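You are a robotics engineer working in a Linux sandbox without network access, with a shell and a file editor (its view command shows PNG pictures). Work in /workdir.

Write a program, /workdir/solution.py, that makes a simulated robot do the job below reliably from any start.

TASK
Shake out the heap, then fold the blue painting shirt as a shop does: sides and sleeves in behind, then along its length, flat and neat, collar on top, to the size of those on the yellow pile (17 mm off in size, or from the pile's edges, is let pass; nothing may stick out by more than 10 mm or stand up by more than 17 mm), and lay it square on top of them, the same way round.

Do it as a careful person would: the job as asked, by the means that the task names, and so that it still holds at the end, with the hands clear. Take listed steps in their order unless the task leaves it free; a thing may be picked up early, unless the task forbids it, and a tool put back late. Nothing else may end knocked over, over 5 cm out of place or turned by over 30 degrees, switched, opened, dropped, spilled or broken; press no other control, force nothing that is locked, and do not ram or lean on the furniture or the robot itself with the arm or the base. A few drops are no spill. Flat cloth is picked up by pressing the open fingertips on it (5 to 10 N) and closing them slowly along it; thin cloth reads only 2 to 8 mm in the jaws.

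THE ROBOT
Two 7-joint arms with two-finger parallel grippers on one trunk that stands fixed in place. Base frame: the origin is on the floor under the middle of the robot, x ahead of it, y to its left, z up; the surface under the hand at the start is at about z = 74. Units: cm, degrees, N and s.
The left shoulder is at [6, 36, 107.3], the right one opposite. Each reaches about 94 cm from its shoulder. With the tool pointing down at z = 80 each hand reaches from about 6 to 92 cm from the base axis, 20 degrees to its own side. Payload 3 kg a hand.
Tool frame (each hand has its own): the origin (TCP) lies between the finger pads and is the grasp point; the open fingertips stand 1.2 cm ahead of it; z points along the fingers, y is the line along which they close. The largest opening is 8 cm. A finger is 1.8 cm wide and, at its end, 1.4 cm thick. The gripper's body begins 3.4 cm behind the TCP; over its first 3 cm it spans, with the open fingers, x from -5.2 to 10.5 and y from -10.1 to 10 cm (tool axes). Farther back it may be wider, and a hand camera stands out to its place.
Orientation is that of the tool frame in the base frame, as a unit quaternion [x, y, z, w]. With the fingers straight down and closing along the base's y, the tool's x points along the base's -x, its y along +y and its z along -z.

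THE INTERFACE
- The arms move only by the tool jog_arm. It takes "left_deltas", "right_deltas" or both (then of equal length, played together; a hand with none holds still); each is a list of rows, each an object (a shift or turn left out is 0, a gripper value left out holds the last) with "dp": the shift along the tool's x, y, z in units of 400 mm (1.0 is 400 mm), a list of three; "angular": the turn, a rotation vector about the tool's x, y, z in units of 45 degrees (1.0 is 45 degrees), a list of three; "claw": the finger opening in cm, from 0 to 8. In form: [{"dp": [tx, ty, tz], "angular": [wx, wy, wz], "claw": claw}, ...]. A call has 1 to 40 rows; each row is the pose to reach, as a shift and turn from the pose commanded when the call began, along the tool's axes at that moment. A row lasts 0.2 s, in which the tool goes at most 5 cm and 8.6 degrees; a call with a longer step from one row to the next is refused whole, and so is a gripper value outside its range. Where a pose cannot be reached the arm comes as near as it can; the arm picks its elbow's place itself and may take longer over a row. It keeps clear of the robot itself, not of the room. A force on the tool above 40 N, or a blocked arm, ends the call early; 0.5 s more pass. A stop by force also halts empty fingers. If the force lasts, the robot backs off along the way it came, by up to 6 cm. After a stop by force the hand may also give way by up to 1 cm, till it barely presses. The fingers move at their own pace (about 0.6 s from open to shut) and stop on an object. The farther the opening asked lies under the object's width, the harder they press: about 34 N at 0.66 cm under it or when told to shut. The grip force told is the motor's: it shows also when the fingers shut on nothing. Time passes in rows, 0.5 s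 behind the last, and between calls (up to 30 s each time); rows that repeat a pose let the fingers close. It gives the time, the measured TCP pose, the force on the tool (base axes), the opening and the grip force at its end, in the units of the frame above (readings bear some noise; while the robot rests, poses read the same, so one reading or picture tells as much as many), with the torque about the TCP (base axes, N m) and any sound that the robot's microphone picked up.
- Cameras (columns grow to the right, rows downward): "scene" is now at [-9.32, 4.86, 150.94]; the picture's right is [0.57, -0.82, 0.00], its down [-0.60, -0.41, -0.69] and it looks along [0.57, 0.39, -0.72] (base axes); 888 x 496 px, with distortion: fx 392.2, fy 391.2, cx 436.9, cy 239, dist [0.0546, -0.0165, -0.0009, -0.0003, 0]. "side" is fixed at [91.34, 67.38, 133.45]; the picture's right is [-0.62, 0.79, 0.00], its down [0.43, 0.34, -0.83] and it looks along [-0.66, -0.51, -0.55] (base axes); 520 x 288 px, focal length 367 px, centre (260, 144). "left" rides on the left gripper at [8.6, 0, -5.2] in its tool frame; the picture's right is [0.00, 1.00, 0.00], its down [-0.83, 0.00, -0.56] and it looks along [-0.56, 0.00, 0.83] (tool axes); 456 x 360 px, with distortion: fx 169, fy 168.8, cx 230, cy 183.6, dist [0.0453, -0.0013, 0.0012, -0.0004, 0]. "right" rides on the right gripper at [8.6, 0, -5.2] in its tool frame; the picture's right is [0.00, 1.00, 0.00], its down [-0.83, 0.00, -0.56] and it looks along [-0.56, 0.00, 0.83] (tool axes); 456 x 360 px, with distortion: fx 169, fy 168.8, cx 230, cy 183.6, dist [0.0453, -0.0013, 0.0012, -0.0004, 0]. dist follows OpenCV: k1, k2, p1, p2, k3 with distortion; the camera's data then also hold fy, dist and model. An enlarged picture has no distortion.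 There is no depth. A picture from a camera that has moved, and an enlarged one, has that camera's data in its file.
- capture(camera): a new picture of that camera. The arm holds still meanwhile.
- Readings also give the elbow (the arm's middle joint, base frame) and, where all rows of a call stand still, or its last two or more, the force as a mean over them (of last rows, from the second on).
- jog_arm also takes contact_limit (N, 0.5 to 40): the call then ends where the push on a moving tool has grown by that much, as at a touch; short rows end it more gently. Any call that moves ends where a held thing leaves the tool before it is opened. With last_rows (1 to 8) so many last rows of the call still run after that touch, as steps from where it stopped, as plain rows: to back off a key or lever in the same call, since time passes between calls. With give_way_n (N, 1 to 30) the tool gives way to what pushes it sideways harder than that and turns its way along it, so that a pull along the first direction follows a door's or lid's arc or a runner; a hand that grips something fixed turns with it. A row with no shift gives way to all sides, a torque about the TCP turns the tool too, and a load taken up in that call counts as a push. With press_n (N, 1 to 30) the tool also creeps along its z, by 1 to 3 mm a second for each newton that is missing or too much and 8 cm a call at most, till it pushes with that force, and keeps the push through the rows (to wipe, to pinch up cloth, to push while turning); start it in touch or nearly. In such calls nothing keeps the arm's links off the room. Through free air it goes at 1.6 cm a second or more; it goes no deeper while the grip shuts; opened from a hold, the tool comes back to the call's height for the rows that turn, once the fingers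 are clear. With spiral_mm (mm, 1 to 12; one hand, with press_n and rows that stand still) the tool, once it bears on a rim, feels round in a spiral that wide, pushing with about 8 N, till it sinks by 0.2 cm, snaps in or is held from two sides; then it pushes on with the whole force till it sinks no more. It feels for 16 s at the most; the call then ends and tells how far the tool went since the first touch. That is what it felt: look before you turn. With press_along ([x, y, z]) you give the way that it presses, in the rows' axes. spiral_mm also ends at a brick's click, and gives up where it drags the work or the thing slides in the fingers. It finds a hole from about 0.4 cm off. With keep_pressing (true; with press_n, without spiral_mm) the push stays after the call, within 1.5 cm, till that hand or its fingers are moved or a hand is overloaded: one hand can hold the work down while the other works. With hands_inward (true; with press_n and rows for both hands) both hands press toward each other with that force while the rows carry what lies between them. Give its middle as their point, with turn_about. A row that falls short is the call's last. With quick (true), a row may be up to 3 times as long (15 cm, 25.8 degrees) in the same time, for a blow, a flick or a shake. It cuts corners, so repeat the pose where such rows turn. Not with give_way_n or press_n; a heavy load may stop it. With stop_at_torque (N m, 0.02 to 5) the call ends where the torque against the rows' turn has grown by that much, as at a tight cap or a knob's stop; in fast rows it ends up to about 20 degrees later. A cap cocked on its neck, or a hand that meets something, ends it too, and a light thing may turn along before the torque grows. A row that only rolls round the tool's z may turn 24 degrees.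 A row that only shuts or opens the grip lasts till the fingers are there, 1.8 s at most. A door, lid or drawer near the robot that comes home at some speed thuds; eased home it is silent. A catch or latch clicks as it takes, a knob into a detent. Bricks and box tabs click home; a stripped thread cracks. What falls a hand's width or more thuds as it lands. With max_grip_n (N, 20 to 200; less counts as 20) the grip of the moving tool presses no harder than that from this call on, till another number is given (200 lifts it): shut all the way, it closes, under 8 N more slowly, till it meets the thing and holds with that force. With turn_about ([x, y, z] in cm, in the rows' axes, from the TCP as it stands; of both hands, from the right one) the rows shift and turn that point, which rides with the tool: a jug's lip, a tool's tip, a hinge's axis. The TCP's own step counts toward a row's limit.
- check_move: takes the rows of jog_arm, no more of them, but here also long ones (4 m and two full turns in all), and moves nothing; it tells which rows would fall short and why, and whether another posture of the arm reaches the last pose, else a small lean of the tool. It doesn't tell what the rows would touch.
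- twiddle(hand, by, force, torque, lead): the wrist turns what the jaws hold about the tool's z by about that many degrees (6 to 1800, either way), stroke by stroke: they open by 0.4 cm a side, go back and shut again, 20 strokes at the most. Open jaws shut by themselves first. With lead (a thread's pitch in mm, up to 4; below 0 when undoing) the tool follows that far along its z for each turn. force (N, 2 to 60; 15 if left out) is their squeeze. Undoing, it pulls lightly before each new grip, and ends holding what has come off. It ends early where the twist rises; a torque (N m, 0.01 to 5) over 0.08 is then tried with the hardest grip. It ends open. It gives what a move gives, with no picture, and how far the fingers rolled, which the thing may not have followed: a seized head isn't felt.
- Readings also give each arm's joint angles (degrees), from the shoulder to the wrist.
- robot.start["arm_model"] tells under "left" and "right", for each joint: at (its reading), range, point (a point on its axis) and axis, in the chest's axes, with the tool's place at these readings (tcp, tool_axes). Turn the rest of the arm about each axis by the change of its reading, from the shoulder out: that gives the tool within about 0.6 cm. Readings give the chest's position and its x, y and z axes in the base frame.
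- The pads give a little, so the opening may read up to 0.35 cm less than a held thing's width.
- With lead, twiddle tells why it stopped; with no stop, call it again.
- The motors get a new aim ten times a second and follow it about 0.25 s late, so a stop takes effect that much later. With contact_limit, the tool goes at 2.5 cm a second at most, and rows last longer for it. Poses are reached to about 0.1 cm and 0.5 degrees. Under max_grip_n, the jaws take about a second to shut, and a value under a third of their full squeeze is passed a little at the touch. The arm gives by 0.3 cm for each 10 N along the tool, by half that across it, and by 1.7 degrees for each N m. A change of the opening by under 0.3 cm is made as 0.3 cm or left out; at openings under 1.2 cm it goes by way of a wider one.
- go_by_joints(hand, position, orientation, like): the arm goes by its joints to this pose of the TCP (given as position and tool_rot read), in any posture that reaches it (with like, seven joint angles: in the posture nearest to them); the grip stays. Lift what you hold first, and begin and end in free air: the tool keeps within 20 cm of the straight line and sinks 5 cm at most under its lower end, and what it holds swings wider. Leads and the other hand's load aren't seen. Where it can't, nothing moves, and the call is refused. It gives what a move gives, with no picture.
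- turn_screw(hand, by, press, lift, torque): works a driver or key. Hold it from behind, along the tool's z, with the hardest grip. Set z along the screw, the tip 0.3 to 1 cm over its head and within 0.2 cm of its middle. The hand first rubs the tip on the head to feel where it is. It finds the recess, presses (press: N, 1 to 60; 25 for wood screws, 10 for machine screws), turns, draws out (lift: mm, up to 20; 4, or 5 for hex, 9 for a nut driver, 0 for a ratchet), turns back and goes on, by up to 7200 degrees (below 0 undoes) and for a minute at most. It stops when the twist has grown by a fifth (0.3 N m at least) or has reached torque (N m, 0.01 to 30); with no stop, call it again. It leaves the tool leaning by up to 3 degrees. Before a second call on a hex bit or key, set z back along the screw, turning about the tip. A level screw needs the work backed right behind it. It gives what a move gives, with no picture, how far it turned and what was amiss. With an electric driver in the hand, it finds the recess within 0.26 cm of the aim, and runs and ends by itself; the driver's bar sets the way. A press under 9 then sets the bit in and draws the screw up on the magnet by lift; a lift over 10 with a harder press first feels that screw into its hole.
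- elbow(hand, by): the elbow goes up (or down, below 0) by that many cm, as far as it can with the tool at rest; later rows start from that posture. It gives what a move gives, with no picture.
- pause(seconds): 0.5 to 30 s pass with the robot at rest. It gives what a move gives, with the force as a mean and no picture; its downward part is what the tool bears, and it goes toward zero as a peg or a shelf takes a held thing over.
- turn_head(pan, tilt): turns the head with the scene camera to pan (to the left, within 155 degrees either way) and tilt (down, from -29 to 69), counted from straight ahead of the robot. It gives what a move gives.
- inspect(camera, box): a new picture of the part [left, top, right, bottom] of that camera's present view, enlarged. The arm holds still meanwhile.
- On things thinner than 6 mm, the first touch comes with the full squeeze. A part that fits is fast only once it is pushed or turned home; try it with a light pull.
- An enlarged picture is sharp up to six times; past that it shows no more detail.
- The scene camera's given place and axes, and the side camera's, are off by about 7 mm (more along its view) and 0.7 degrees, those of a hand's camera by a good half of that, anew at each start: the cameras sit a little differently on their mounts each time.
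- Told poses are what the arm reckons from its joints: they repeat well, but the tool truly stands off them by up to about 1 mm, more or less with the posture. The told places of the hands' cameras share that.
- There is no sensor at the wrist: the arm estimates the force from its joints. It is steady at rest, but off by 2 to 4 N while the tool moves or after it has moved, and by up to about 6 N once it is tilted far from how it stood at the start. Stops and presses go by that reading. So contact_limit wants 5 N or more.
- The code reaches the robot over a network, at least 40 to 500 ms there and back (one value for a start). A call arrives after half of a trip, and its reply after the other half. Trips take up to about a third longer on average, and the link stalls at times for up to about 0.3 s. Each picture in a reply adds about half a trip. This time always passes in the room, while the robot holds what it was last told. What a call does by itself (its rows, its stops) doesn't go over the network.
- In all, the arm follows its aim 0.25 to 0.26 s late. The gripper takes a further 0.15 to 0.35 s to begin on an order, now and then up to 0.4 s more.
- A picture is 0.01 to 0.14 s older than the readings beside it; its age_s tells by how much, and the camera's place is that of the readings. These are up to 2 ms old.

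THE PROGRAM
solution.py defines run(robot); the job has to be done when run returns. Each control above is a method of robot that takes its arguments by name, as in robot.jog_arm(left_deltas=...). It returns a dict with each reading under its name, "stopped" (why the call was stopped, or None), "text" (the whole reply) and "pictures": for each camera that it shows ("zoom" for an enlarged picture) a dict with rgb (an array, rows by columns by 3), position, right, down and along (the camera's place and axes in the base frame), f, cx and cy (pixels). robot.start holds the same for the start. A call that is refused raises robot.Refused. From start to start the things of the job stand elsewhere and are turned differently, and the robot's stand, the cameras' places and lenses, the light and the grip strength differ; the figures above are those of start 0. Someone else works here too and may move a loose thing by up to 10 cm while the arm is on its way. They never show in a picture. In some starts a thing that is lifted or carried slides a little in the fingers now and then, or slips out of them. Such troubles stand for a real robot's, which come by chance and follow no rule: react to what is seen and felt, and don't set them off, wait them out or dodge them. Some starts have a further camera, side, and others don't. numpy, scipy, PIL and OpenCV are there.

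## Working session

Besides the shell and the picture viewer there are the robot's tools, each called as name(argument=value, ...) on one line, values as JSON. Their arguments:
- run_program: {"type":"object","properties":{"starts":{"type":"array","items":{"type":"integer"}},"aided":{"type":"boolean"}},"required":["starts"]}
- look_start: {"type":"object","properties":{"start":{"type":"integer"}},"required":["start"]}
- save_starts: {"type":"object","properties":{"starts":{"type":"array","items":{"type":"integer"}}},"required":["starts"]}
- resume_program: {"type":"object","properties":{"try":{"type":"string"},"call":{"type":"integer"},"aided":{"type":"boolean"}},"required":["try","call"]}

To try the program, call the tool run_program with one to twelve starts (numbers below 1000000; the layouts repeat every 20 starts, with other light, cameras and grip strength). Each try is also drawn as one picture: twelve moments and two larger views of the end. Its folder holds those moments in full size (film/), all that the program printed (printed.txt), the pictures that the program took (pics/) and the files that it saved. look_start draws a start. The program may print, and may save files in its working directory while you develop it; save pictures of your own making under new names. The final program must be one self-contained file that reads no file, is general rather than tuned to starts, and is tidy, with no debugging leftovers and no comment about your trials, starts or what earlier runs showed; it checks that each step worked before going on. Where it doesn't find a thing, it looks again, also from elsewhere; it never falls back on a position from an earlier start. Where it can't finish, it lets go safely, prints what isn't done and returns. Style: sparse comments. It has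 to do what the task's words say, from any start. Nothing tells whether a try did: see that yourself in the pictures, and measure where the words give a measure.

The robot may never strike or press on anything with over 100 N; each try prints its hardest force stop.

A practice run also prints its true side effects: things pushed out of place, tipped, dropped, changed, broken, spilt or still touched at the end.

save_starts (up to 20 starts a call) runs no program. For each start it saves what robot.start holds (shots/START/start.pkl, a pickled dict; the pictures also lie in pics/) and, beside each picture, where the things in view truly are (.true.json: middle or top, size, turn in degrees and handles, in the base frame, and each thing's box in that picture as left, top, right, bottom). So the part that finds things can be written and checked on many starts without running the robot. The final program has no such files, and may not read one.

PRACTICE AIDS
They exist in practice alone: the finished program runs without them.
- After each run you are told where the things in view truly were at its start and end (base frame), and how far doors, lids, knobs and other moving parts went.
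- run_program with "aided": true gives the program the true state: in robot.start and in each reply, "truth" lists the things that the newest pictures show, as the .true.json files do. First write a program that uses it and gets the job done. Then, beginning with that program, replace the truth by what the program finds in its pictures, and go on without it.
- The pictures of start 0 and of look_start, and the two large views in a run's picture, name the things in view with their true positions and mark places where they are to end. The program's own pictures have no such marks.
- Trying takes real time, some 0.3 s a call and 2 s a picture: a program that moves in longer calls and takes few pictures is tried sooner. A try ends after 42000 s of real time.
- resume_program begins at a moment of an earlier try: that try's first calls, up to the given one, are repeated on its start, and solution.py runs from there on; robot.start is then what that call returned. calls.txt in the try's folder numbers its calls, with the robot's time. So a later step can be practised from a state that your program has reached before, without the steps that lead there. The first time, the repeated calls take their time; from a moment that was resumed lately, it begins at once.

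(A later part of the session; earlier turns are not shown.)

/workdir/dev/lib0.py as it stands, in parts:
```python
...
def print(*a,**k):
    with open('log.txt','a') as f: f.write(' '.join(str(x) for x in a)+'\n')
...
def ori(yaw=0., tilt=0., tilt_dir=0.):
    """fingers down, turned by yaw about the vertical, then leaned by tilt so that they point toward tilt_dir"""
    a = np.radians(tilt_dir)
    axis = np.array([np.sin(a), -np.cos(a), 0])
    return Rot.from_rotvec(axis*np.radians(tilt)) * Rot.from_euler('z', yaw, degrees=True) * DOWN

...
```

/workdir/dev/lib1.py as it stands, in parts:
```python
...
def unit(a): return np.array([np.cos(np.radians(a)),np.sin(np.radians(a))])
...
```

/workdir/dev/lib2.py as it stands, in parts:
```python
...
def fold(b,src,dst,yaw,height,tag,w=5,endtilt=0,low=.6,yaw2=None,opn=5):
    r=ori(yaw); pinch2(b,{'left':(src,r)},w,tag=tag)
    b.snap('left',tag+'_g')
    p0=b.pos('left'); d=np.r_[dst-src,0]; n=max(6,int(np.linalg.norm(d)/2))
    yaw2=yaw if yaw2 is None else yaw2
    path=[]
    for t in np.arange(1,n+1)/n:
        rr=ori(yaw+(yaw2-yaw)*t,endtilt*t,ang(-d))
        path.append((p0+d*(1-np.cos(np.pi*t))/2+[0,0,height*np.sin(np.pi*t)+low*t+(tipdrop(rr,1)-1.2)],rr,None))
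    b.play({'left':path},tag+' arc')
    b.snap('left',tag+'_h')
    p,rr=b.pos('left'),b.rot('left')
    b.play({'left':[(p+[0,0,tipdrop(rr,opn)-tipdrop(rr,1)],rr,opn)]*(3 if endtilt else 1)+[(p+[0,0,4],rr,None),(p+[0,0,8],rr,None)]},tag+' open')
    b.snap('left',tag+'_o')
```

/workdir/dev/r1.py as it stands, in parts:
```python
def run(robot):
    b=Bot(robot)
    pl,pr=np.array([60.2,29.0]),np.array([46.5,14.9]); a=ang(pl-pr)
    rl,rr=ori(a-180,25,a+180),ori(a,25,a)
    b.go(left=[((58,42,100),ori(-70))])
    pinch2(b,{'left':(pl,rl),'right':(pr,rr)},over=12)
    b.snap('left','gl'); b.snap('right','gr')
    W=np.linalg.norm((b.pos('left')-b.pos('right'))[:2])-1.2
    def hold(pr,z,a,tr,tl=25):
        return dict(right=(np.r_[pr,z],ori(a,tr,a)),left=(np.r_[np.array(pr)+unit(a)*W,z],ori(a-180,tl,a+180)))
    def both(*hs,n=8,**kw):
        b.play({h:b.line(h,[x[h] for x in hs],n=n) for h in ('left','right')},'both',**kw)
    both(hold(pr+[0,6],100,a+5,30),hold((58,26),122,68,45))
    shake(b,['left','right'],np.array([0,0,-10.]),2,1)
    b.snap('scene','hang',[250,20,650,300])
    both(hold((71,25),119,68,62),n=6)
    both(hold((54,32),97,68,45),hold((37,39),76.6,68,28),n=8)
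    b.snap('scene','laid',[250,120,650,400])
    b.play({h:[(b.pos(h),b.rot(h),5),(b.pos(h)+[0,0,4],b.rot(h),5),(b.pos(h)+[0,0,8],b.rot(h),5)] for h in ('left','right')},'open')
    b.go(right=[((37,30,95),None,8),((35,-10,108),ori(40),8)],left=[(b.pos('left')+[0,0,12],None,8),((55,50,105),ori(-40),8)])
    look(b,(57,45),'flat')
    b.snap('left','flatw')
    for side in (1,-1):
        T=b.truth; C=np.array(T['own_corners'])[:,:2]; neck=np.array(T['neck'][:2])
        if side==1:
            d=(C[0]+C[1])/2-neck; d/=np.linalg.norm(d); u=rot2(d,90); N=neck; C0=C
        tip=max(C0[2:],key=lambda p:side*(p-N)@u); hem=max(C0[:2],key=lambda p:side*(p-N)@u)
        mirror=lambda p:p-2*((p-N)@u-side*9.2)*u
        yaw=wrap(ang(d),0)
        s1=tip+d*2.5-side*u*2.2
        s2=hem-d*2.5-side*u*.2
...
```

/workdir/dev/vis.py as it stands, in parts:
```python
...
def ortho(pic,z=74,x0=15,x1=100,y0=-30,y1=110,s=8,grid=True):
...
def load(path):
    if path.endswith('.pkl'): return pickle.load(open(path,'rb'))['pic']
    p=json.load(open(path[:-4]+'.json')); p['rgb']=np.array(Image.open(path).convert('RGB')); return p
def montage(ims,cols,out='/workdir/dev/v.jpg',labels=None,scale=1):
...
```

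```bash
cd /workdir/dev; cat e2.py; cat vis.py; cat kin.py; cat mock.py; cat t.py; cat /workdir/runs/003_start9/calls.txt | cut -c1-150
```

```text
def run(robot):
    b = Bot(robot); k=start_id(robot); print('start',k)
    P=onplane(robot.start['pictures']['left'],TZ+4); c=(P.min(0)+P.max(0))/2
    c=c+[(0,0),(4,0),(-4,0),(0,5),(0,-4),(-4,4)][k%6]
    b.go(left=[((*c,92),ori(0)),((*c,77.5),ori(0))], right=[((35,-15,110),ori(40,20,60))])
    b.go(left=[(None,None,0)])
    b.go(left=[((*c,100),ori(0)),((48,28,135),ori(0,20,0))])
    shake(b,['left'],[np.array([0,0,-12.]),np.array([0,12.,0]),np.array([0,0,-14.])][k%3],3,[1,1,2][k%3])
    robot.turn_head(pan=26,tilt=40)
    s=b.snap('scene','s1s'); b.snap('right','s1r')
    z=hang_z(s,b.pos('left')[:2]); L=b.pos('left')[2]-z; print('hang',z,L)
    b.go(left=[((48,24,TZ+L+4),ori(0,20,0))])
    b.go(left=[((50,24+26,TZ+max(L-20,4)),ori(0))],right=[((42,18,100),ori(55))],step=3)
    pic=b.snap('right','t1'); b.snap('scene','t1s')
    tip,u=tip_of(onplane(pic),unit(-95)); print('tip',tip,u)
    across=k%2==0
    pinch(b,'right',tip+u*(2.5 if across else 1.5),ori(wrap(ang(u)+(0 if across else 90),40)),w=8 if across else 6)
    b.snap('right','g1')
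    b.go(left=[(None,None,8),(b.pos('left')+[0,5,12],None,8)])
    b.go(left=[((50,72,112),ori(-70,35,-100))],right=[(b.pos('right')+[0,3,20],None),((42,32,142),ori(55,70,60))])
    shake(b,['right'],np.array([0,0,-12.]),3,1+(k//6)%2)
    s=b.snap('scene','s2s'); l=b.snap('left','s2l')
    z=hang_z(s,b.pos('right')[:2]); L=b.pos('right')[2]-z; print('hang',z,L,hang_z(l,b.pos('right')[:2]))
    L=np.clip(L,40,66)
    b.go(right=[((42,42,min(TZ+L+3,141)),ori(55,75,65))],step=3)
    b.go(right=[((42,17,TZ+L-19),ori(55,45,65))],left=[((42,50,100),ori(0))],step=3)
    pic=b.snap('left','t2'); b.snap('scene','t2s')
    tip,u=tip_of(onplane(pic),unit(90)); print('tip',tip,u)
    pinch(b,'left',tip+u*(2.5 if across else 1.5),ori(wrap(ang(u)+(0 if across else 90),-40)),w=8 if across else 6)
    b.snap('left','g2')
    D=L-7
    rl=b.rot('left')
    b.go(left=[(b.pos('left')+[0,0,12],rl),((50,12+D,118),rl)],right=[((50,12,118),ori(55,45,65))])
    b.snap('scene','s3a')
    shake(b,['left','right'],np.array([0,0,-12.]),2,1)
    b.go(left=[((66,14+D,112),rl)],right=[((66,14,112),ori(55,50,50))])
    b.snap('scene','s3s',[200,50,700,330])
    b.go(left=[((38,16+D,77),rl)],right=[((38,16,77),ori(55,20,55))],step=3)
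    b.go(left=[(None,None,8),(b.pos('left')+[0,0,12],None,8)],right=[(None,None,8),(b.pos('right')+[0,0,12],None,8)])
    b.go(left=[((62,42,120),ori(0,25,180))],right=[((35,-15,110),ori(40))])
    b.snap('left','t3'); b.snap('left','t3z',[110,30,350,220]); b.snap('scene','t3s')
import numpy as np, cv2, pickle, json
from PIL import Image
def project(pic, P):
    d = np.asarray(P,float)-np.asarray(pic['position'])
    z = d@np.asarray(pic['along']); zz=np.maximum(z,1e-3)
    x = d@np.asarray(pic['right'])/zz; y = d@np.asarray(pic['down'])/zz
    if 'dist' in pic:
        k1,k2,p1,p2,k3 = pic['dist']; r2=np.minimum(x*x+y*y,6)
        g=1+k1*r2+k2*r2**2+k3*r2**3
        x,y = x*g+2*p1*x*y+p2*(r2+2*x*x), y*g+p1*(r2+2*y*y)+2*p2*x*y
    u=pic['f']*x+pic['cx']; v=pic.get('fy',pic['f'])*y+pic['cy']
    return np.stack([np.where(z>0,u,-9),np.where(z>0,v,-9)],-1)
def ortho(pic,z=74,x0=15,x1=100,y0=-30,y1=110,s=8,grid=True):
    X,Y=np.meshgrid(x1-np.arange((x1-x0)*s)/s,y1-np.arange((y1-y0)*s)/s,indexing='ij')
    uv=project(pic,np.stack([X,Y,np.full_like(X,z)],-1)).astype(np.float32)
    im=cv2.remap(np.ascontiguousarray(pic['rgb']),uv[...,0],uv[...,1],cv2.INTER_CUBIC)
    if grid:
        for x in range(-(-x0//10)*10,x1,10):
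            for y in range(-(-y0//10)*10,y1,10):
                cv2.drawMarker(im,(int((y1-y)*s),int((x1-x)*s)),(255,0,0),cv2.MARKER_CROSS,7,1)
            cv2.putText(im,str(x),(2,int((x1-x)*s)+4),0,.4,(255,0,0))
        for y in range(-(-y0//10)*10,y1,10): cv2.putText(im,str(y),(int((y1-y)*s)-8,12),0,.4,(255,0,0))
    return im
def load(path):
    if path.endswith('.pkl'): return pickle.load(open(path,'rb'))['pic']
    p=json.load(open(path[:-4]+'.json')); p['rgb']=np.array(Image.open(path).convert('RGB')); return p
def montage(ims,cols,out='/workdir/dev/v.jpg',labels=None,scale=1):
    ims=[cv2.resize(np.ascontiguousarray(i),None,fx=scale,fy=scale,interpolation=cv2.INTER_AREA) if scale!=1 else np.ascontiguousarray(i).copy() for i in ims]
    w=max(i.shape[1] for i in ims);h=max(i.shape[0] for i in ims)
    M=np.zeros((h*((len(ims)+cols-1)//cols),w*cols,3),np.uint8)
    for k,i in enumerate(ims):
        if labels: cv2.putText(i,str(labels[k]),(4,i.shape[0]-6),0,.5,(0,0,0),3);cv2.putText(i,str(labels[k]),(4,i.shape[0]-6),0,.5,(255,255,0),1)
        M[k//cols*h:k//cols*h+i.shape[0],k%cols*w:k%cols*w+i.shape[1]]=i
    Image.fromarray(M).save(out,quality=88)
import numpy as np, pickle
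from scipy.spatial.transform import Rotation as Rot
ST=pickle.load(open('/workdir/shots/0/start.pkl','rb'))
def rodr(a,t):
    K=np.array([[0,-a[2],a[1]],[a[2],0,-a[0]],[-a[1],a[0],0]]);return np.eye(3)+np.sin(t)*K+(1-np.cos(t))*K@K
class Arm:
    def __init__(s,h,st=ST):
        m=st['arm_model'][h]; c=np.array(st['chest position'])
        s.at=np.radians(m['at']); s.rng=np.radians(m['range']); s.pt=np.array(m['point'])+c
        s.ax=np.array(m['axis']); s.ax/=np.linalg.norm(s.ax,axis=1)[:,None]
        s.tcp=np.array(m['tcp'])+c; s.R=Rot.from_matrix(np.array(m['tool_axes']).T).as_matrix(); s.q=s.at.copy()
    def fk(s,q):
        R=np.eye(3);t=np.zeros(3);P=[];A=[]
        for i in range(7):
            P.append(R@s.pt[i]+t);A.append(R@s.ax[i])
            Ri=rodr(s.ax[i],q[i]-s.at[i]); t=t+R@(s.pt[i]-Ri@s.pt[i]); R=R@Ri
        return R@s.tcp+t,R@s.R,np.array(P),np.array(A)
    def ik(s,p,r,q=None,it=40):
        q=(s.q if q is None else q).copy(); Rm=r.as_matrix()
        for k in range(it):
            x,R,P,A=s.fk(q)
            e=np.r_[(p-x),30*Rot.from_matrix(Rm@R.T).as_rotvec()]
            if np.abs(e).max()<.02 and k>1: break
            J=np.vstack([np.cross(A,x-P).T,30*A.T])
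            Ji=J.T@np.linalg.inv(J@J.T+2*np.eye(6))
            mid=s.rng.mean(1);half=(s.rng[:,1]-s.rng[:,0])/2
            g=-((q-mid)/half)**5*.15; g[2]-=.03*q[2]
            d=Ji@e+(np.eye(7)-Ji@J)@g*(k<it-10)
            q=np.clip(q+d*min(1,.2/max(np.abs(d).max(),1e-9)),s.rng[:,0],s.rng[:,1])
        x,R,P,A=s.fk(q)
        return q,np.linalg.norm(p-x),np.degrees(Rot.from_matrix(Rm@R.T).magnitude())
    def path(s,p,r,n=12):
        from scipy.spatial.transform import Slerp
        x,R,_,_=s.fk(s.q); sl=Slerp([0,1],Rot.concatenate([Rot.from_matrix(R),r])); q=s.q
        for t in np.arange(1,n+1)/n: q,e,a=s.ik(x+(np.array(p)-x)*t,sl(t),q)
        return q,e,a
if __name__=='__main__':
    from lib0 import ori
    R=Arm('right')
    for z in (75.2,80,100,120,135,140):
        out=[]
        for tilt in (0,15,30,45,60,75,90):
            best=0
            for rad in np.arange(95,50,-1):
                a=np.radians(55); p=np.array([6+rad*np.cos(a),-36+rad*np.sin(a),z])
                q,e,an=R.path(p,ori(55,tilt,55),4)
                if e<.2 and an<.5: best=rad;break
            out.append(int(best))
        print(z,out)
import sys, pickle, numpy as np, cv2, os
from scipy.spatial.transform import Rotation as Rot
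sys.path.insert(0,'/workdir/dev')
from kin import Arm
from vis import project
class Mock:
    class Refused(Exception): pass
    def __init__(s,k,poly=None):
        s.start=pickle.load(open(f'/workdir/shots/{k}/start.pkl','rb')); s.t=0
        s.arm={h:Arm(h,s.start) for h in ('left','right')}; s.w={'left':8,'right':8}
        s.poly=np.array(poly if poly is not None else [(46,25,74),(40,35,74),(46,44,74),(54,35,74)],float)
    def state(s,pics={}):
        d={'stopped':None,'text':'','time_s':round(s.t,1),'pictures':pics}
        for h,a in s.arm.items():
            x,R,P,A=a.fk(a.q)
            d.update({h+'_position':x.tolist(),h+'_tool_rot':Rot.from_matrix(R).as_quat().tolist(),h+'_contact_force':[0,0,0],h+'_grip_width':s.w[h],h+'_finger_force':0,h+'_joint angles':np.degrees(a.q).round(1).tolist(),h+'_elbow':P[3].tolist()})
        return d
    def gap(s):
        pts=[]
        for a in s.arm.values():
            x,R,P,A=a.fk(a.q); ch=[P[1],P[3],P[5],P[6]-R[:,2]*-0-R[:,2]*10,P[6]]
            pts.append(np.vstack([np.linspace(ch[i],ch[i+1],8) for i in range(4)]+[np.linspace(x-R[:,2]*7-R[:,1]*6,x-R[:,2]*7+R[:,1]*6,3)]))
        return np.linalg.norm(pts[0][:,None]-pts[1][None],axis=2).min()
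    def jog_arm(s,left_deltas=None,right_deltas=None,quick=False,**kw):
        rows={h:r for h,r in (('left',left_deltas),('right',right_deltas)) if r}
        n=len(next(iter(rows.values()))); assert 1<=n<=40 and all(len(r)==n for r in rows.values())
        o={h:s.arm[h].fk(s.arm[h].q)[:2] for h in rows}; last={h:(np.zeros(3),Rot.identity()) for h in rows}; worst={}; gap=99
        for i in range(n):
            for h,r in rows.items():
                a=s.arm[h]; dp=np.array(r[i].get('dp',[0,0,0]))*40; dr=Rot.from_rotvec(np.array(r[i].get('angular',[0,0,0]))*np.pi/4)
                m=3 if quick else 1
                assert np.linalg.norm(dp-last[h][0])<=5*m and np.degrees((last[h][1].inv()*dr).magnitude())<=8.6*m,(h,i,dp,last[h][0])
                last[h]=(dp,dr)
                a.q,e,an=a.ik(o[h][0]+o[h][1]@dp,Rot.from_matrix(o[h][1])*dr,it=25)
                if e>.3 or an>1.5: worst[h]=max(worst.get(h,(0,)),(round(e,1),round(an,1),i,np.degrees(a.q).round().tolist()))
                if 'claw' in r[i]: assert 0<=r[i]['claw']<=8; s.w[h]=max(r[i]['claw'],.4)
            gap=min(gap,s.gap())
        if worst: print('   !!! SHORT',worst)
        if gap<15: print('   !!! GAP',round(gap,1))
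        s.t+=.2*n+.7
        return s.state()
    def turn_head(s,**k): s.t+=1; return s.state()
    def pause(s,seconds): s.t+=seconds; return s.state()
    def capture(s,camera):
        p=dict(s.start['pictures'][camera])
        if camera in s.arm:
            x,R,_,_=s.arm[camera].fk(s.arm[camera].q)
            p.update(position=x+R@[8.6,0,-5.2],right=R@[0,1,0],down=R@[-.8275,0,-.5615],along=R@[-.5615,0,.8275])
        im=np.full_like(p['rgb'],160); cv2.fillPoly(im,[project(p,s.poly).astype(np.int32)],(50,100,190)); im[100:108,100:108]=(50,100,190); p['rgb']=im
        s.t+=.3
        return s.state({camera:p})
    def inspect(s,camera,box):
        r=s.capture(camera); r['pictures']={'zoom':r['pictures'][camera]}; return r
if __name__=='__main__':
    g={}; exec(compile(open('/workdir/solution.py').read(),'solution.py','exec'),g)
    os.makedirs('/tmp/mock',exist_ok=True); os.chdir('/tmp/mock')
    for k in sys.argv[1:]: g['run'](Mock(int(k)))
from mock import *
g={}; exec(open('/workdir/solution.py').read(),g); os.makedirs('/tmp/mock',exist_ok=True); os.chdir('/tmp/mock'); g['print']=print
m=Mock(9); b=g['Bot'](m); b.go(left=[((62,42,120),g['ori'](0,25,180))],right=[((35,-15,110),g['ori'](40))]); m.start.update({k:v for k,v in b.st.items() if k!='pictures'})
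g['Bot'].truth=dict(own_corners=[[73,21,74],[84,47,74],[41,22,74],[60,66,74]],neck=[40,49,74])
g['run'](m)
1 2.6 s jog_arm
2 5.9 s jog_arm
3 9.4 s jog_arm
4 11.8 s jog_arm
5 12.9 s turn_head
6 13.0 s capture
7 13.2 s capture
8 15.0 s jog_arm
9 18.0 s jog_arm
10 18.1 s capture
11 18.2 s capture
12 20.7 s jog_arm
13 22.0 s jog_arm
14 24.6 s jog_arm
15 24.7 s capture
16 26.7 s jog_arm
17 30.7 s jog_arm
18 34.1 s jog_arm
19 34.2 s capture
20 34.3 s capture
21 36.7 s jog_arm
22 39.9 s jog_arm
23 39.9 s capture
24 40.1 s capture
25 42.3 s jog_arm
26 43.7 s jog_arm
27 45.6 s jog_arm
28 45.7 s capture
29 48.7 s jog_arm
30 48.8 s capture
31 51.2 s jog_arm
32 53.3 s jog_arm
33 53.4 s inspect
34 57.8 s jog_arm
35 60.9 s jog_arm
36 64.2 s jog_arm
37 64.3 s capture
38 64.4 s inspect
39 64.6 s capture
```

View /workdir/start0/pics/000_scene.png

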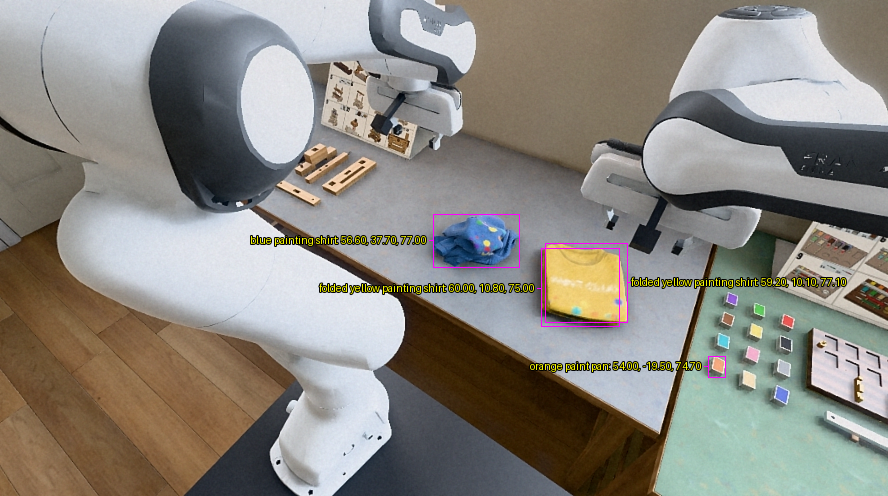

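```bash
cd /workdir/dev; python3 -c "
from vis import *
ims=[ortho(load(f'/workdir/runs/003_start{k}/t3.pkl'),74.4,25,95,-10,85,6) for k in (5,9,11)]
montage(ims,3)
"; cat /workdir/runs/003_start9/printed.txt | tail -12 | cut -c1-250; python3 -c "
import pickle
d=pickle.load(open('/workdir/runs/003_start9/t3.pkl','rb'))
for t in d['truth']: print(t)
"
```

```text
   truth {'name': 'blue painting shirt', 'centre': [42.8, 27.5, 81.1], 'corners': [[36.2, 42.2, 74.2], [40.1, 15.8, 97.7], [47.7, 19.5, 74.2], [42.3, 45.1, 74.4]], 'top_z': 101.3, 'own_corners': [[44.8, 25.3, 74.6], [39.1, 43.5, 74.1], [42.5, 39.9, 7
[go] t=48.7 real=2231 stop=None l:[ 50.   49.9 117.8] F[-1.7, -0.5, 0.5] w0.36 r:[ 50.1  12.  118. ] F[-1.1, -0.8, 1.1] w0.49
   truth {'name': 'blue painting shirt', 'centre': [50.2, 30.7, 104.8], 'corners': [[47.3, 49.2, 113.3], [48.1, 10.7, 115.6], [49.7, 10.1, 117.1], [53.5, 51.0, 116.3]], 'top_z': 119.6, 'own_corners': [[52.8, 34.9, 96.3], [50.5, 50.1, 116.5], [49.4, 4
[shake] t=51.2 real=2357 stop=None l:[ 50.   49.8 117.8] F[-1.0, 0.9, 0.5] w0.36 r:[ 50.  12. 118.] F[-0.9, -0.1, 1.5] w0.49
[go] t=53.3 real=2466 stop=None l:[ 65.9  52.2 112.1] F[-1.7, 0.1, 0.4] w0.36 r:[ 66.   14.  112.1] F[-1.9, 1.3, 1.4] w0.48
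   truth {'name': 'blue painting shirt', 'centre': [66.6, 32.8, 98.9], 'corners': [[63.7, 51.7, 108.5], [64.5, 12.6, 109.5], [65.6, 12.1, 111.2], [69.4, 53.4, 110.5]], 'top_z': 113.8, 'own_corners': [[69.3, 37.0, 90.5], [66.4, 52.4, 110.8], [67.2, 43
[go] t=57.8 real=2714 stop=None l:[38.2 54.  76.9] F[-1.8, 0.9, 1.2] w0.36 r:[38.2 15.9 76.8] F[0.4, -0.1, 2.2] w0.49
[go] t=60.9 real=2809 stop=None l:[38.2 54.2 88.8] F[0.1, 1.1, 0.5] w7.95 r:[38.3 16.1 88.8] F[-0.4, -0.9, 0.2] w8.0
[go] t=64.2 real=2818 stop=None l:[ 61.9  41.9 120.1] F[-0.8, 0.9, 0.6] w7.95 r:[ 35.1 -15.  110. ] F[-0.4, 0.1, -0.6] w8.0
   truth {'name': 'blue painting shirt', 'centre': [46.8, 33.1, 75.1], 'corners': [[36.8, 52.7, 74.2], [36.3, 13.3, 75.9], [59.7, 23.3, 74.2], [63.4, 45.7, 74.9]], 'top_z': 78.5, 'own_corners': [[57.4, 38.7, 74.7], [37.8, 53.1, 74.2], [63.4, 44.4, 74
   truth {'name': 'blue painting shirt', 'centre': [46.8, 33.1, 75.1], 'corners': [[36.8, 52.7, 74.2], [36.3, 13.3, 75.9], [59.7, 23.3, 74.2], [63.4, 45.7, 74.9]], 'top_z': 78.5, 'own_corners': [[57.4, 38.7, 74.7], [37.8, 53.1, 74.2], [63.4, 44.4, 74
   truth {'name': 'blue painting shirt', 'centre': [46.8, 33.1, 75.1], 'corners': [[36.8, 52.7, 74.2], [36.3, 13.3, 75.9], [59.7, 23.3, 74.2], [63.4, 45.7, 74.9]], 'top_z': 78.5, 'own_corners': [[57.4, 38.7, 74.7], [37.8, 53.1, 74.2], [63.4, 44.4, 74
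{'name': 'blue painting shirt', 'centre': [46.8, 33.1, 75.1], 'corners': [[36.8, 52.7, 74.2], [36.3, 13.3, 75.9], [59.7, 23.3, 74.2], [63.4, 45.7, 74.9]], 'top_z': 78.5, 'own_corners': [[57.4, 38.7, 74.7], [37.8, 53.1, 74.2], [63.4, 44.4, 74.2], [39.3, 12.7, 75.8]], 'lies_open': 0.53, 'neck': [55.2, 20.3, 74.3]}
{'name': 'orange paint pan', 'centre': [54.0, -19.5, 74.7], 'size': [2.0, 3.2, 1.5], 'yaw': -89.0, 'tilt': 0, 'foot_top_z': [74.0, 75.5]}
{'name': 'beige paint pan', 'centre': [54.0, -24.7, 74.7], 'size': [2.0, 3.2, 1.5], 'yaw': -87.0, 'tilt': 0, 'foot_top_z': [74.0, 75.5]}
{'name': 'blue paint pan', 'centre': [54.0, -29.9, 74.7], 'size': [2.0, 3.2, 1.5], 'yaw': -94.0, 'tilt': 0, 'foot_top_z': [74.0, 75.5]}
{'name': 'teal paint pan', 'centre': [60.5, -19.5, 74.7], 'size': [2.0, 3.2, 1.5], 'yaw': -86.0, 'tilt': 0, 'foot_top_z': [74.0, 75.5]}
{'name': 'pink paint pan', 'centre': [60.5, -24.7, 74.7], 'size': [2.0, 3.2, 1.5], 'yaw': -93.0, 'tilt': 0, 'foot_top_z': [74.0, 75.5]}
```

View /workdir/dev/v.jpg

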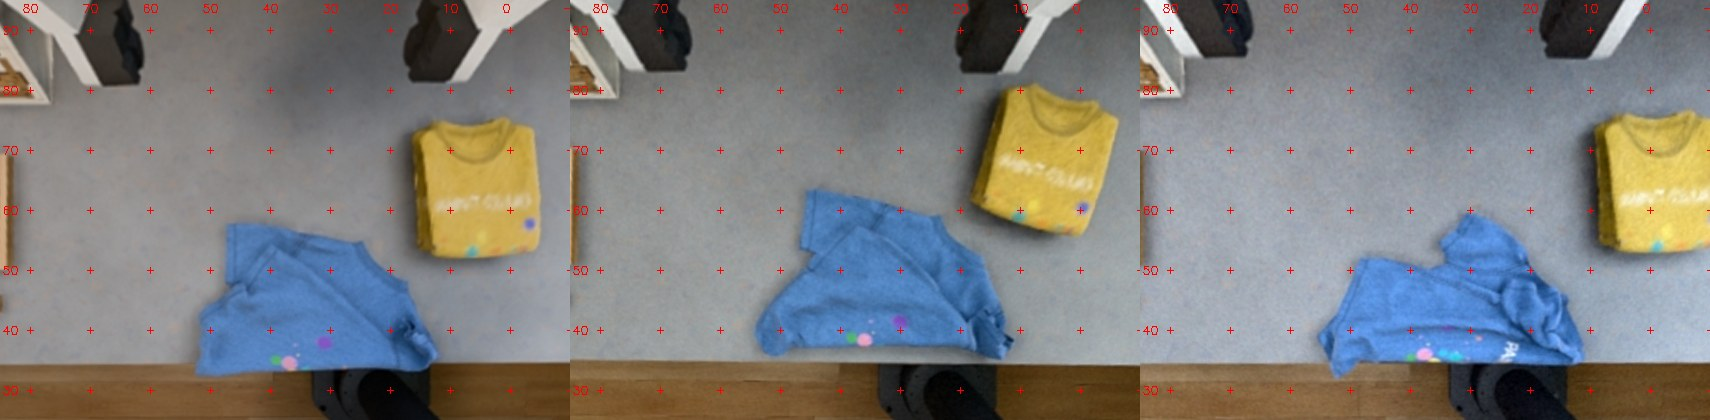

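```bash
cd /workdir/dev; python3 - <<'E'
s=open('r1.py').read()
s=s.replace("""    def hold(pr,z,a,tr,tl=25):
        return dict(right=(np.r_[pr,z],ori(a,tr,a)),left=(np.r_[np.array(pr)+unit(a)*W,z],ori(a-180,tl,a+180)))""",
"""    def hold(pr,z,a,tr,out=0,tl=25):
        o=Rot.from_rotvec(-np.r_[unit(a),0]*np.radians(out))
        return dict(right=(np.r_[pr,z],ori(a,tr,a)),left=(np.r_[np.array(pr)+unit(a)*W,z],o*ori(a-180,tl,a+180)))""")
s=s.replace("hold((58,26),122,68,45))","hold((58,26),122,68,45,20,15))")
s=s.replace("both(hold((71,25),119,68,62),n=6)","both(hold((71,25),119,68,62,35,10),n=6)")
s=s.replace("hold((54,32),97,68,45),","hold((54,32),97,68,45,20,18),")
open('r1.py','w').write(s)
s=open('lib2.py').read()
s=s.replace("n=max(6,int(np.linalg.norm(d)/2))","n=max(7,int(np.linalg.norm(d)/2))")
open('lib2.py','w').write(s)
E
cat lib0.py lib1.py lib2.py r1.py > ../solution.py; python3 t.py 2>&1 | cut -c1-200
```

```text
[go] t=2.1 real=0 stop=None l:[ 62.  42. 120.] F[0, 0, 0] w8 r:[ 35. -15. 110.] F[0, 0, 0] w8
[go] t=4.8 real=0 stop=None l:[ 58.  42. 100.] F[0, 0, 0] w8 r:[ 35. -15. 110.] F[0, 0, 0] w8
[pinch down] t=7.9 real=0 stop=None l:[60.5 29.3 76.4] F[0, 0, 0] w5.0 r:[46.2 14.6 76.4] F[0, 0, 0] w5.0
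[pinch shut] t=9.6 real=0 stop=None l:[60.5 29.3 76.4] F[0, 0, 0] w0.4 r:[46.2 14.6 76.4] F[0, 0, 0] w0.4
[both] t=14.1 real=0 stop=None l:[ 65.2  43.8 122. ] F[0, 0, 0] w0.4 r:[ 58.  26. 122.] F[0, 0, 0] w0.4
[shake] t=16.0 real=0 stop=None l:[ 65.2  43.8 122. ] F[0, 0, 0] w0.4 r:[ 58.  26. 122.] F[0, 0, 0] w0.4
[both] t=18.2 real=0 stop=None l:[ 78.2  42.8 119. ] F[0, 0, 0] w0.4 r:[ 71.  25. 119.] F[0, 0, 0] w0.4
[both] t=22.1 real=1 stop=None l:[44.2 56.8 76.6] F[0, 0, 0] w0.4 r:[37.  39.  76.6] F[0, 0, 0] w0.4
[open] t=23.7 real=1 stop=None l:[44.2 56.8 84.6] F[0, 0, 0] w5.0 r:[37.  39.  84.6] F[0, 0, 0] w5.0
[go] t=27.2 real=1 stop=None l:[ 55.  50. 105.] F[0, 0, 0] w8.0 r:[ 35. -10. 108.] F[0, 0, 0] w8.0
[look] t=29.3 real=1 stop=None l:[ 63.4  45.  110.3] F[0, 0, 0] w8.0 r:[ 35. -10. 108.] F[0, 0, 0] w8.0
[sl1 down] t=32.6 real=1 stop=None l:[61.5 63.  76.2] F[0, 0, 0] w5.0 r:[ 35. -10. 108.] F[0, 0, 0] w8.0
[sl1 shut] t=34.3 real=1 stop=None l:[61.5 63.  76.2] F[0, 0, 0] w0.4 r:[ 35. -10. 108.] F[0, 0, 0] w8.0
[sl1 arc] t=37.5 real=1 stop=None l:[53.4 42.2 77. ] F[0, 0, 0] w0.4 r:[ 35. -10. 108.] F[0, 0, 0] w8.0
[sl1 open] t=39.1 real=1 stop=None l:[53.4 42.2 85. ] F[0, 0, 0] w5.0 r:[ 35. -10. 108.] F[0, 0, 0] w8.0
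[hm1 down] t=41.9 real=1 stop=None l:[81.6 47.7 76.2] F[0, 0, 0] w4.0 r:[ 35. -10. 108.] F[0, 0, 0] w8.0
[hm1 shut] t=43.6 real=1 stop=None l:[81.6 47.7 76.2] F[0, 0, 0] w0.4 r:[ 35. -10. 108.] F[0, 0, 0] w8.0
[hm1 arc] t=46.0 real=1 stop=None l:[78.4 39.4 76.8] F[0, 0, 0] w0.4 r:[ 35. -10. 108.] F[0, 0, 0] w8.0
[hm1 open] t=47.6 real=1 stop=None l:[78.4 39.4 84.8] F[0, 0, 0] w4.0 r:[ 35. -10. 108.] F[0, 0, 0] w8.0
[look] t=50.2 real=1 stop=None l:[ 63.4  45.  110.3] F[0, 0, 0] w8.0 r:[ 35. -10. 108.] F[0, 0, 0] w8.0
[sl-1 down] t=53.4 real=1 stop=None l:[44.1 23.1 76.2] F[0, 0, 0] w5.0 r:[ 35. -10. 108.] F[0, 0, 0] w8.0
[sl-1 shut] t=55.1 real=1 stop=None l:[44.1 23.1 76.2] F[0, 0, 0] w0.4 r:[ 35. -10. 108.] F[0, 0, 0] w8.0
[sl-1 arc] t=58.5 real=1 stop=None l:[53.5 47.2 77.7] F[0, 0, 0] w0.4 r:[ 35. -10. 108.] F[0, 0, 0] w8.0
[sl-1 open] t=60.5 real=1 stop=None l:[53.5 47.2 85.7] F[0, 0, 0] w5.0 r:[ 35. -10. 108.] F[0, 0, 0] w8.0
[hm-1 down] t=63.3 real=1 stop=None l:[70.7 22.1 76.2] F[0, 0, 0] w4.0 r:[ 35. -10. 108.] F[0, 0, 0] w8.0
[hm-1 shut] t=65.0 real=1 stop=None l:[70.7 22.1 76.2] F[0, 0, 0] w0.4 r:[ 35. -10. 108.] F[0, 0, 0] w8.0
[hm-1 arc] t=67.4 real=1 stop=None l:[74.  30.4 77.5] F[0, 0, 0] w0.4 r:[ 35. -10. 108.] F[0, 0, 0] w8.0
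[hm-1 open] t=69.4 real=1 stop=None l:[74.  30.4 85.5] F[0, 0, 0] w4.0 r:[ 35. -10. 108.] F[0, 0, 0] w8.0
[look] t=72.0 real=1 stop=None l:[ 63.4  45.  110.3] F[0, 0, 0] w8.0 r:[ 35. -10. 108.] F[0, 0, 0] w8.0
```

```bash
cd /workdir/dev; python3 - <<'E'
s=open('r1.py').read()
s=s.replace("    W=np.linalg","    if min(b.st['left_grip_width'],b.st['right_grip_width'])<.1: return\n    W=np.linalg")
s=s.replace("    for side in (1,-1):","    if b.truth['lies_open']<.8: return\n    for side in (1,-1):")
open('r1.py','w').write(s)
E
cat lib0.py lib1.py lib2.py r1.py > ../solution.py
```

```text
(no output)
```

resume_program(try="003_start9", call=39, aided=true)

```text
start 9: the program ran to its end; ended at 97 s after 16 calls; force stops 0; side effects: none; picture: runs/004_start9/film.png
truly, at the start (base frame, cm): blue painting shirt middle [56.6, 37.8, 77.0], its own corners (two of the hem, then the upper outer ends) [[63.7, 38.6, 74.2], [58.2, 37.9, 74.1], [53.0, 47.9, 74.1], [62.6, 30.2, 74.1]], the middle of its top edge [48.0, 40.4, 74.4], 20% lying open; folded yellow painting shirt middle [68.7, 7.2, 77.1], turned -106.0 degrees
truly, at the end (base frame, cm): blue painting shirt middle [55.2, 42.0, 74.9], its own corners (two of the hem, then the upper outer ends) [[67.8, 23.9, 74.4], [75.0, 46.7, 74.1], [57.6, 59.0, 74.5], [42.8, 33.3, 74.5]], the middle of its top edge [36.5, 49.5, 74.6], 75% lying open; orange paint pan middle [54.0, -19.5, 74.7], turned -89.0 degrees; beige paint pan middle [54.0, -24.7, 74.7], turned -87.0 degrees; teal paint pan middle [60.5, -19.5, 74.7], turned -86.0 degrees; blue paint pan middle [54.0, -29.9, 74.7], turned -94.0 degrees; pink paint pan middle [60.5, -24.7, 74.7], turned -93.0 degrees
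```

```bash
ls /workdir/runs
```

```text
002_start0
003_start0
003_start1
003_start10
003_start11
003_start2
003_start3
003_start4
003_start5
003_start6
003_start7
003_start8
003_start9
004_start9
```

```bash
cd /workdir/dev; cat ../runs/004_start9/log.txt | cut -c1-220; ls ../runs/004_start9; cat ../runs/004_start9/calls.txt | tail -18; python3 -c "
from vis import *
R='/workdir/runs/004_start9/'
ims=[load(R+t+'.pkl')['rgb'] for t in ('gl','gr','hang','laid','flat')]+[ortho(load(R+'flat.pkl'),74.4,25,90,10,80,8)]
montage(ims,2)
"
```

```text
[go] t=68.0 real=8 stop=None l:[ 58.  42. 100.] F[-2.5, 1.4, 0.7] w7.95 r:[ 35.  -15.  110.1] F[-0.1, -0.3, -0.5] w8.0
[pinch down] t=71.7 real=33 stop=None l:[60.4 29.3 76.4] F[-2.5, -0.6, 0.7] w4.95 r:[46.4 14.6 76.5] F[-1.0, 0.3, -0.9] w4.99
[pinch shut] t=74.3 real=85 stop=None l:[60.5 29.2 75.7] F[-1.3, 1.1, 5.9] w0.26 r:[46.3 14.6 75.8] F[-0.7, 0.1, 6.1] w0.26
   truth gl [[58.7, 37.3, 74.6], [38.7, 53.0, 74.2], [65.0, 42.9, 74.6], [41.2, 11.1, 75.6]] [55.9, 19.9, 74.7] 77.7 0.52
   truth gr [[58.7, 37.3, 74.6], [38.7, 53.0, 74.2], [65.0, 42.9, 74.6], [41.2, 11.1, 75.6]] [55.9, 19.9, 74.7] 77.7 0.52
[both] t=79.1 real=165 stop=None l:[ 65.1  43.9 121.6] F[-0.9, -0.4, 1.2] w0.26 r:[ 58.2  26.  121.7] F[-0.5, -0.3, 0.6] w0.26
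[shake] t=81.0 real=220 stop=None l:[ 65.   43.9 121.6] F[-1.0, 0.5, 1.8] w0.26 r:[ 58.1  26.  121.7] F[-0.7, -0.1, 1.3] w0.26
   truth hang [[56.5, 21.8, 80.7], [63.1, 46.6, 80.9], [69.9, 47.8, 109.1], [53.8, 25.9, 109.2]] [65.3, 34.3, 118.5] 121.6 0.13
[both] t=83.0 real=265 stop=None l:[ 78.2  42.8 119. ] F[-1.0, -0.3, 0.8] w0.26 r:[ 71.   25.  119.1] F[-0.5, -0.6, 2.1] w0.26
[both] t=87.5 real=323 stop=None l:[44.1 56.8 76.7] F[-1.9, 1.2, -0.5] w0.26 r:[37.2 39.  76.4] F[-1.2, 0.8, 1.9] w0.26
   truth laid [[67.8, 23.9, 74.4], [75.0, 46.7, 74.1], [57.3, 59.2, 74.6], [42.8, 33.3, 74.5]] [41.9, 47.6, 77.4] 78.7 0.7
[open] t=90.0 real=352 stop=None l:[44.  56.8 84.6] F[-2.4, 0.7, 0.4] w5.03 r:[37.2 39.1 84.3] F[-1.4, 0.2, 0.4] w4.99
[go] t=94.2 real=362 stop=None l:[ 55.1  49.9 105. ] F[-2.2, -0.2, 1.8] w8.0 r:[ 35.1 -10.1 108. ] F[-1.1, -0.5, -0.1] w8.0
[look] t=96.9 real=367 stop=None l:[ 63.5  45.  110.3] F[-0.4, -0.4, 1.6] w8.0 r:[ 35.1 -10.1 108. ] F[-1.0, 0.2, 0.3] w8.0
   truth flat [[67.8, 23.9, 74.4], [75.0, 46.7, 74.1], [57.6, 59.0, 74.5], [42.8, 33.3, 74.5]] [36.5, 49.5, 74.6] 77.8 0.75
   truth flatw [[67.8, 23.9, 74.4], [75.0, 46.7, 74.1], [57.6, 59.0, 74.5], [42.8, 33.3, 74.5]] [36.5, 49.5, 74.6] 77.8 0.75
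calls.txt
film
film.png
flat.pkl
flatw.pkl
gl.pkl
gr.pkl
hang.pkl
laid.pkl
log.txt
pics
printed.txt
solution.py
38 64.4 s inspect
39 64.6 s capture
40 68.0 s jog_arm
41 71.7 s jog_arm
42 74.3 s jog_arm
43 74.4 s capture
44 74.5 s capture
45 79.1 s jog_arm
46 81.0 s jog_arm
47 81.1 s inspect
48 83.0 s jog_arm
49 87.5 s jog_arm
50 87.6 s inspect
51 90.0 s jog_arm
52 94.2 s jog_arm
53 96.9 s jog_arm
54 97.0 s inspect
55 97.1 s capture
```

View /workdir/dev/v.jpg

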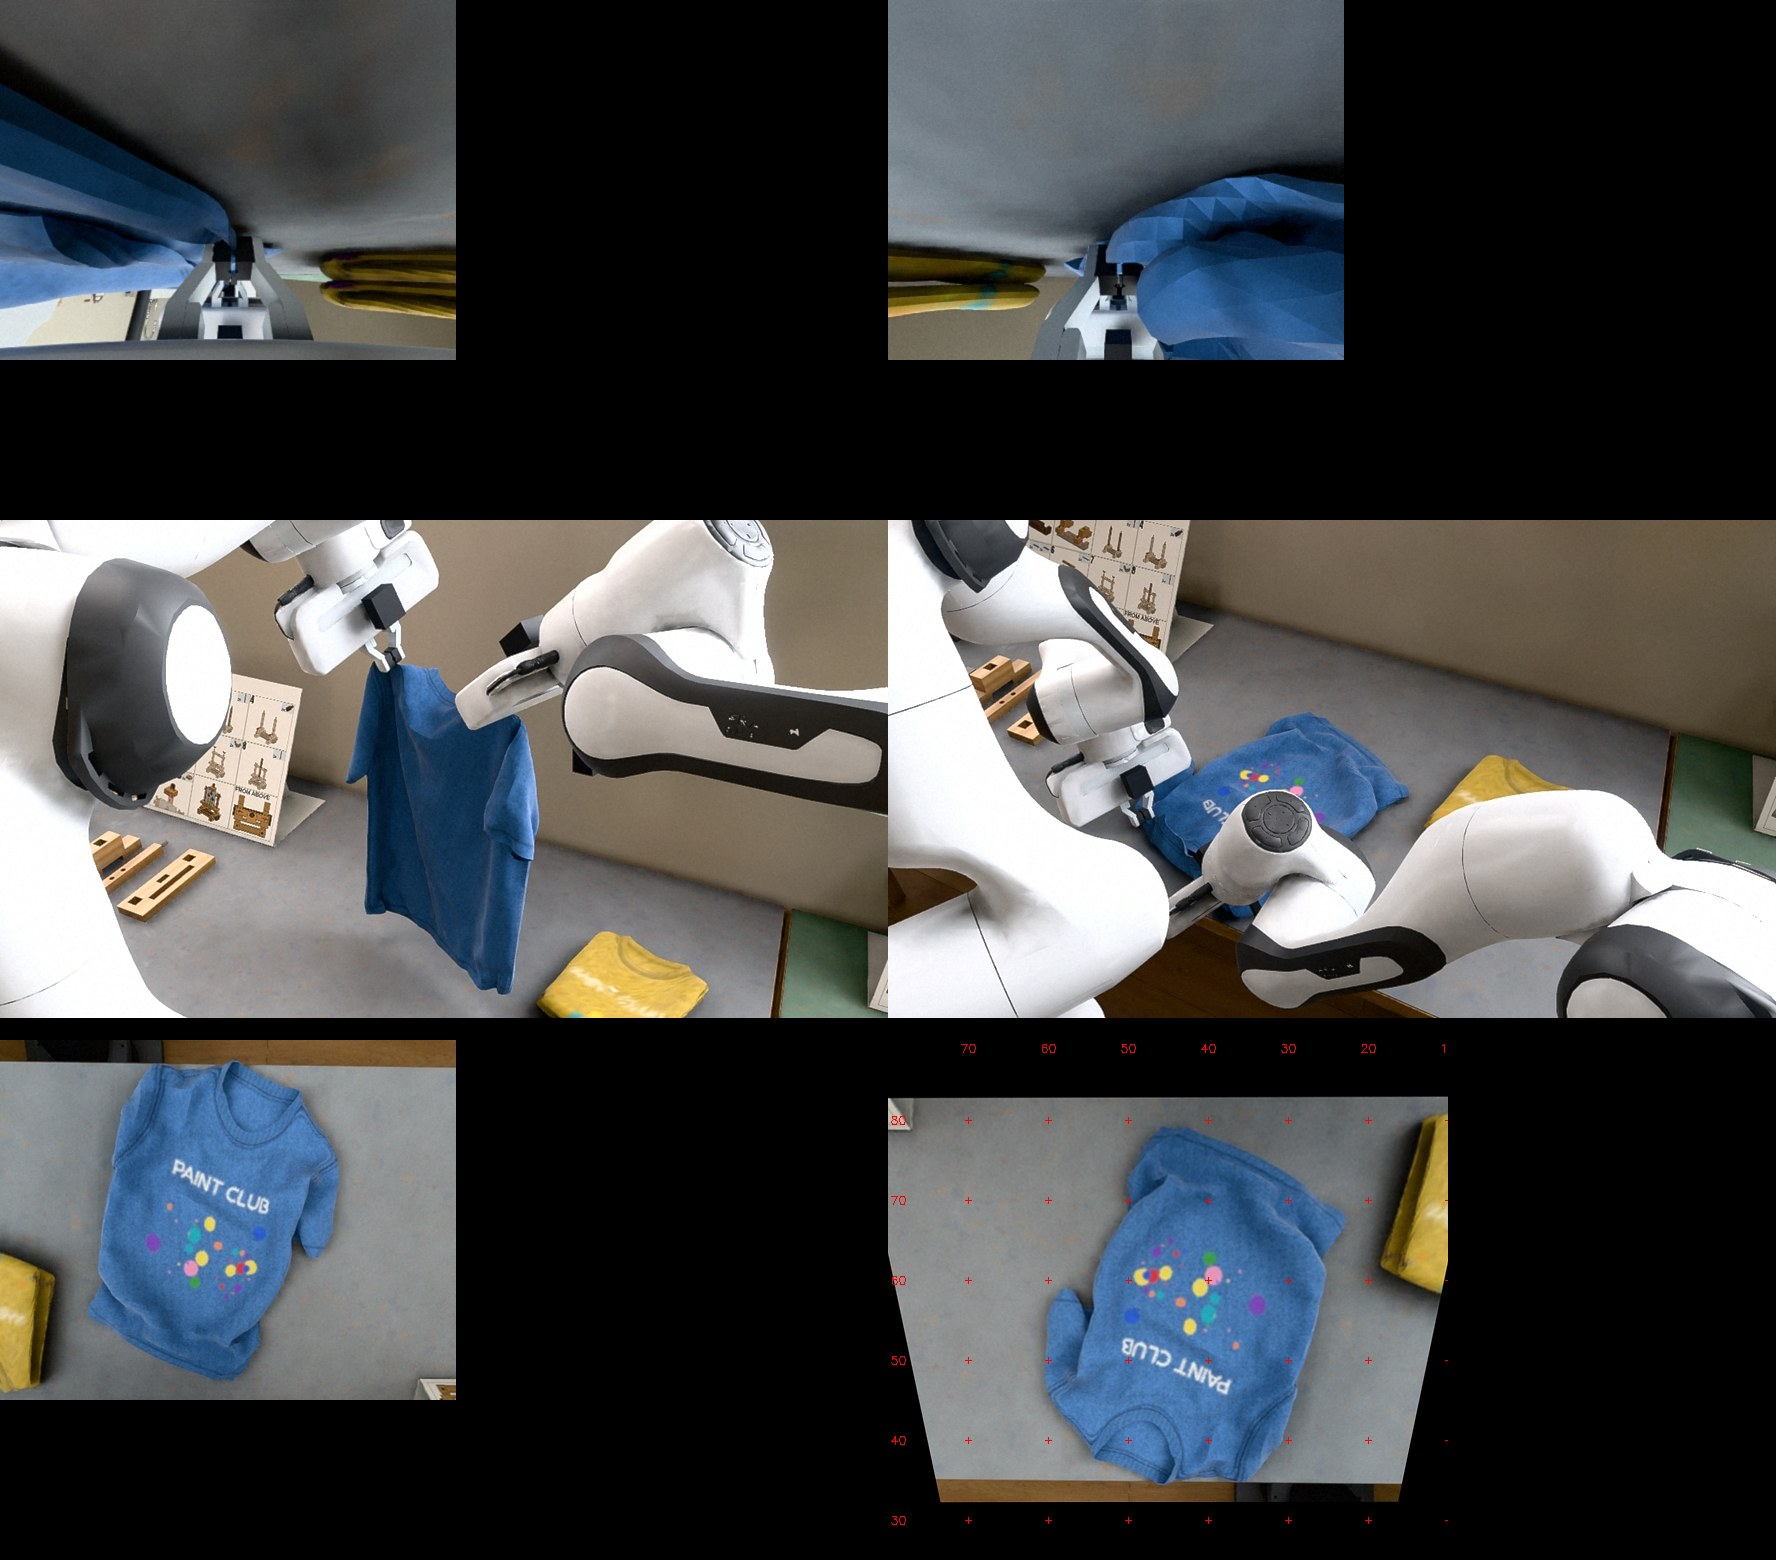

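```bash
cd /workdir/dev; python3 -c "
from vis import *
R='/workdir/runs/004_start9/'
ims=[ortho(load(R+'flat.pkl'),74.4,30,82,18,66,18)]
montage(ims,1)
"
```

```text
(no output)
```

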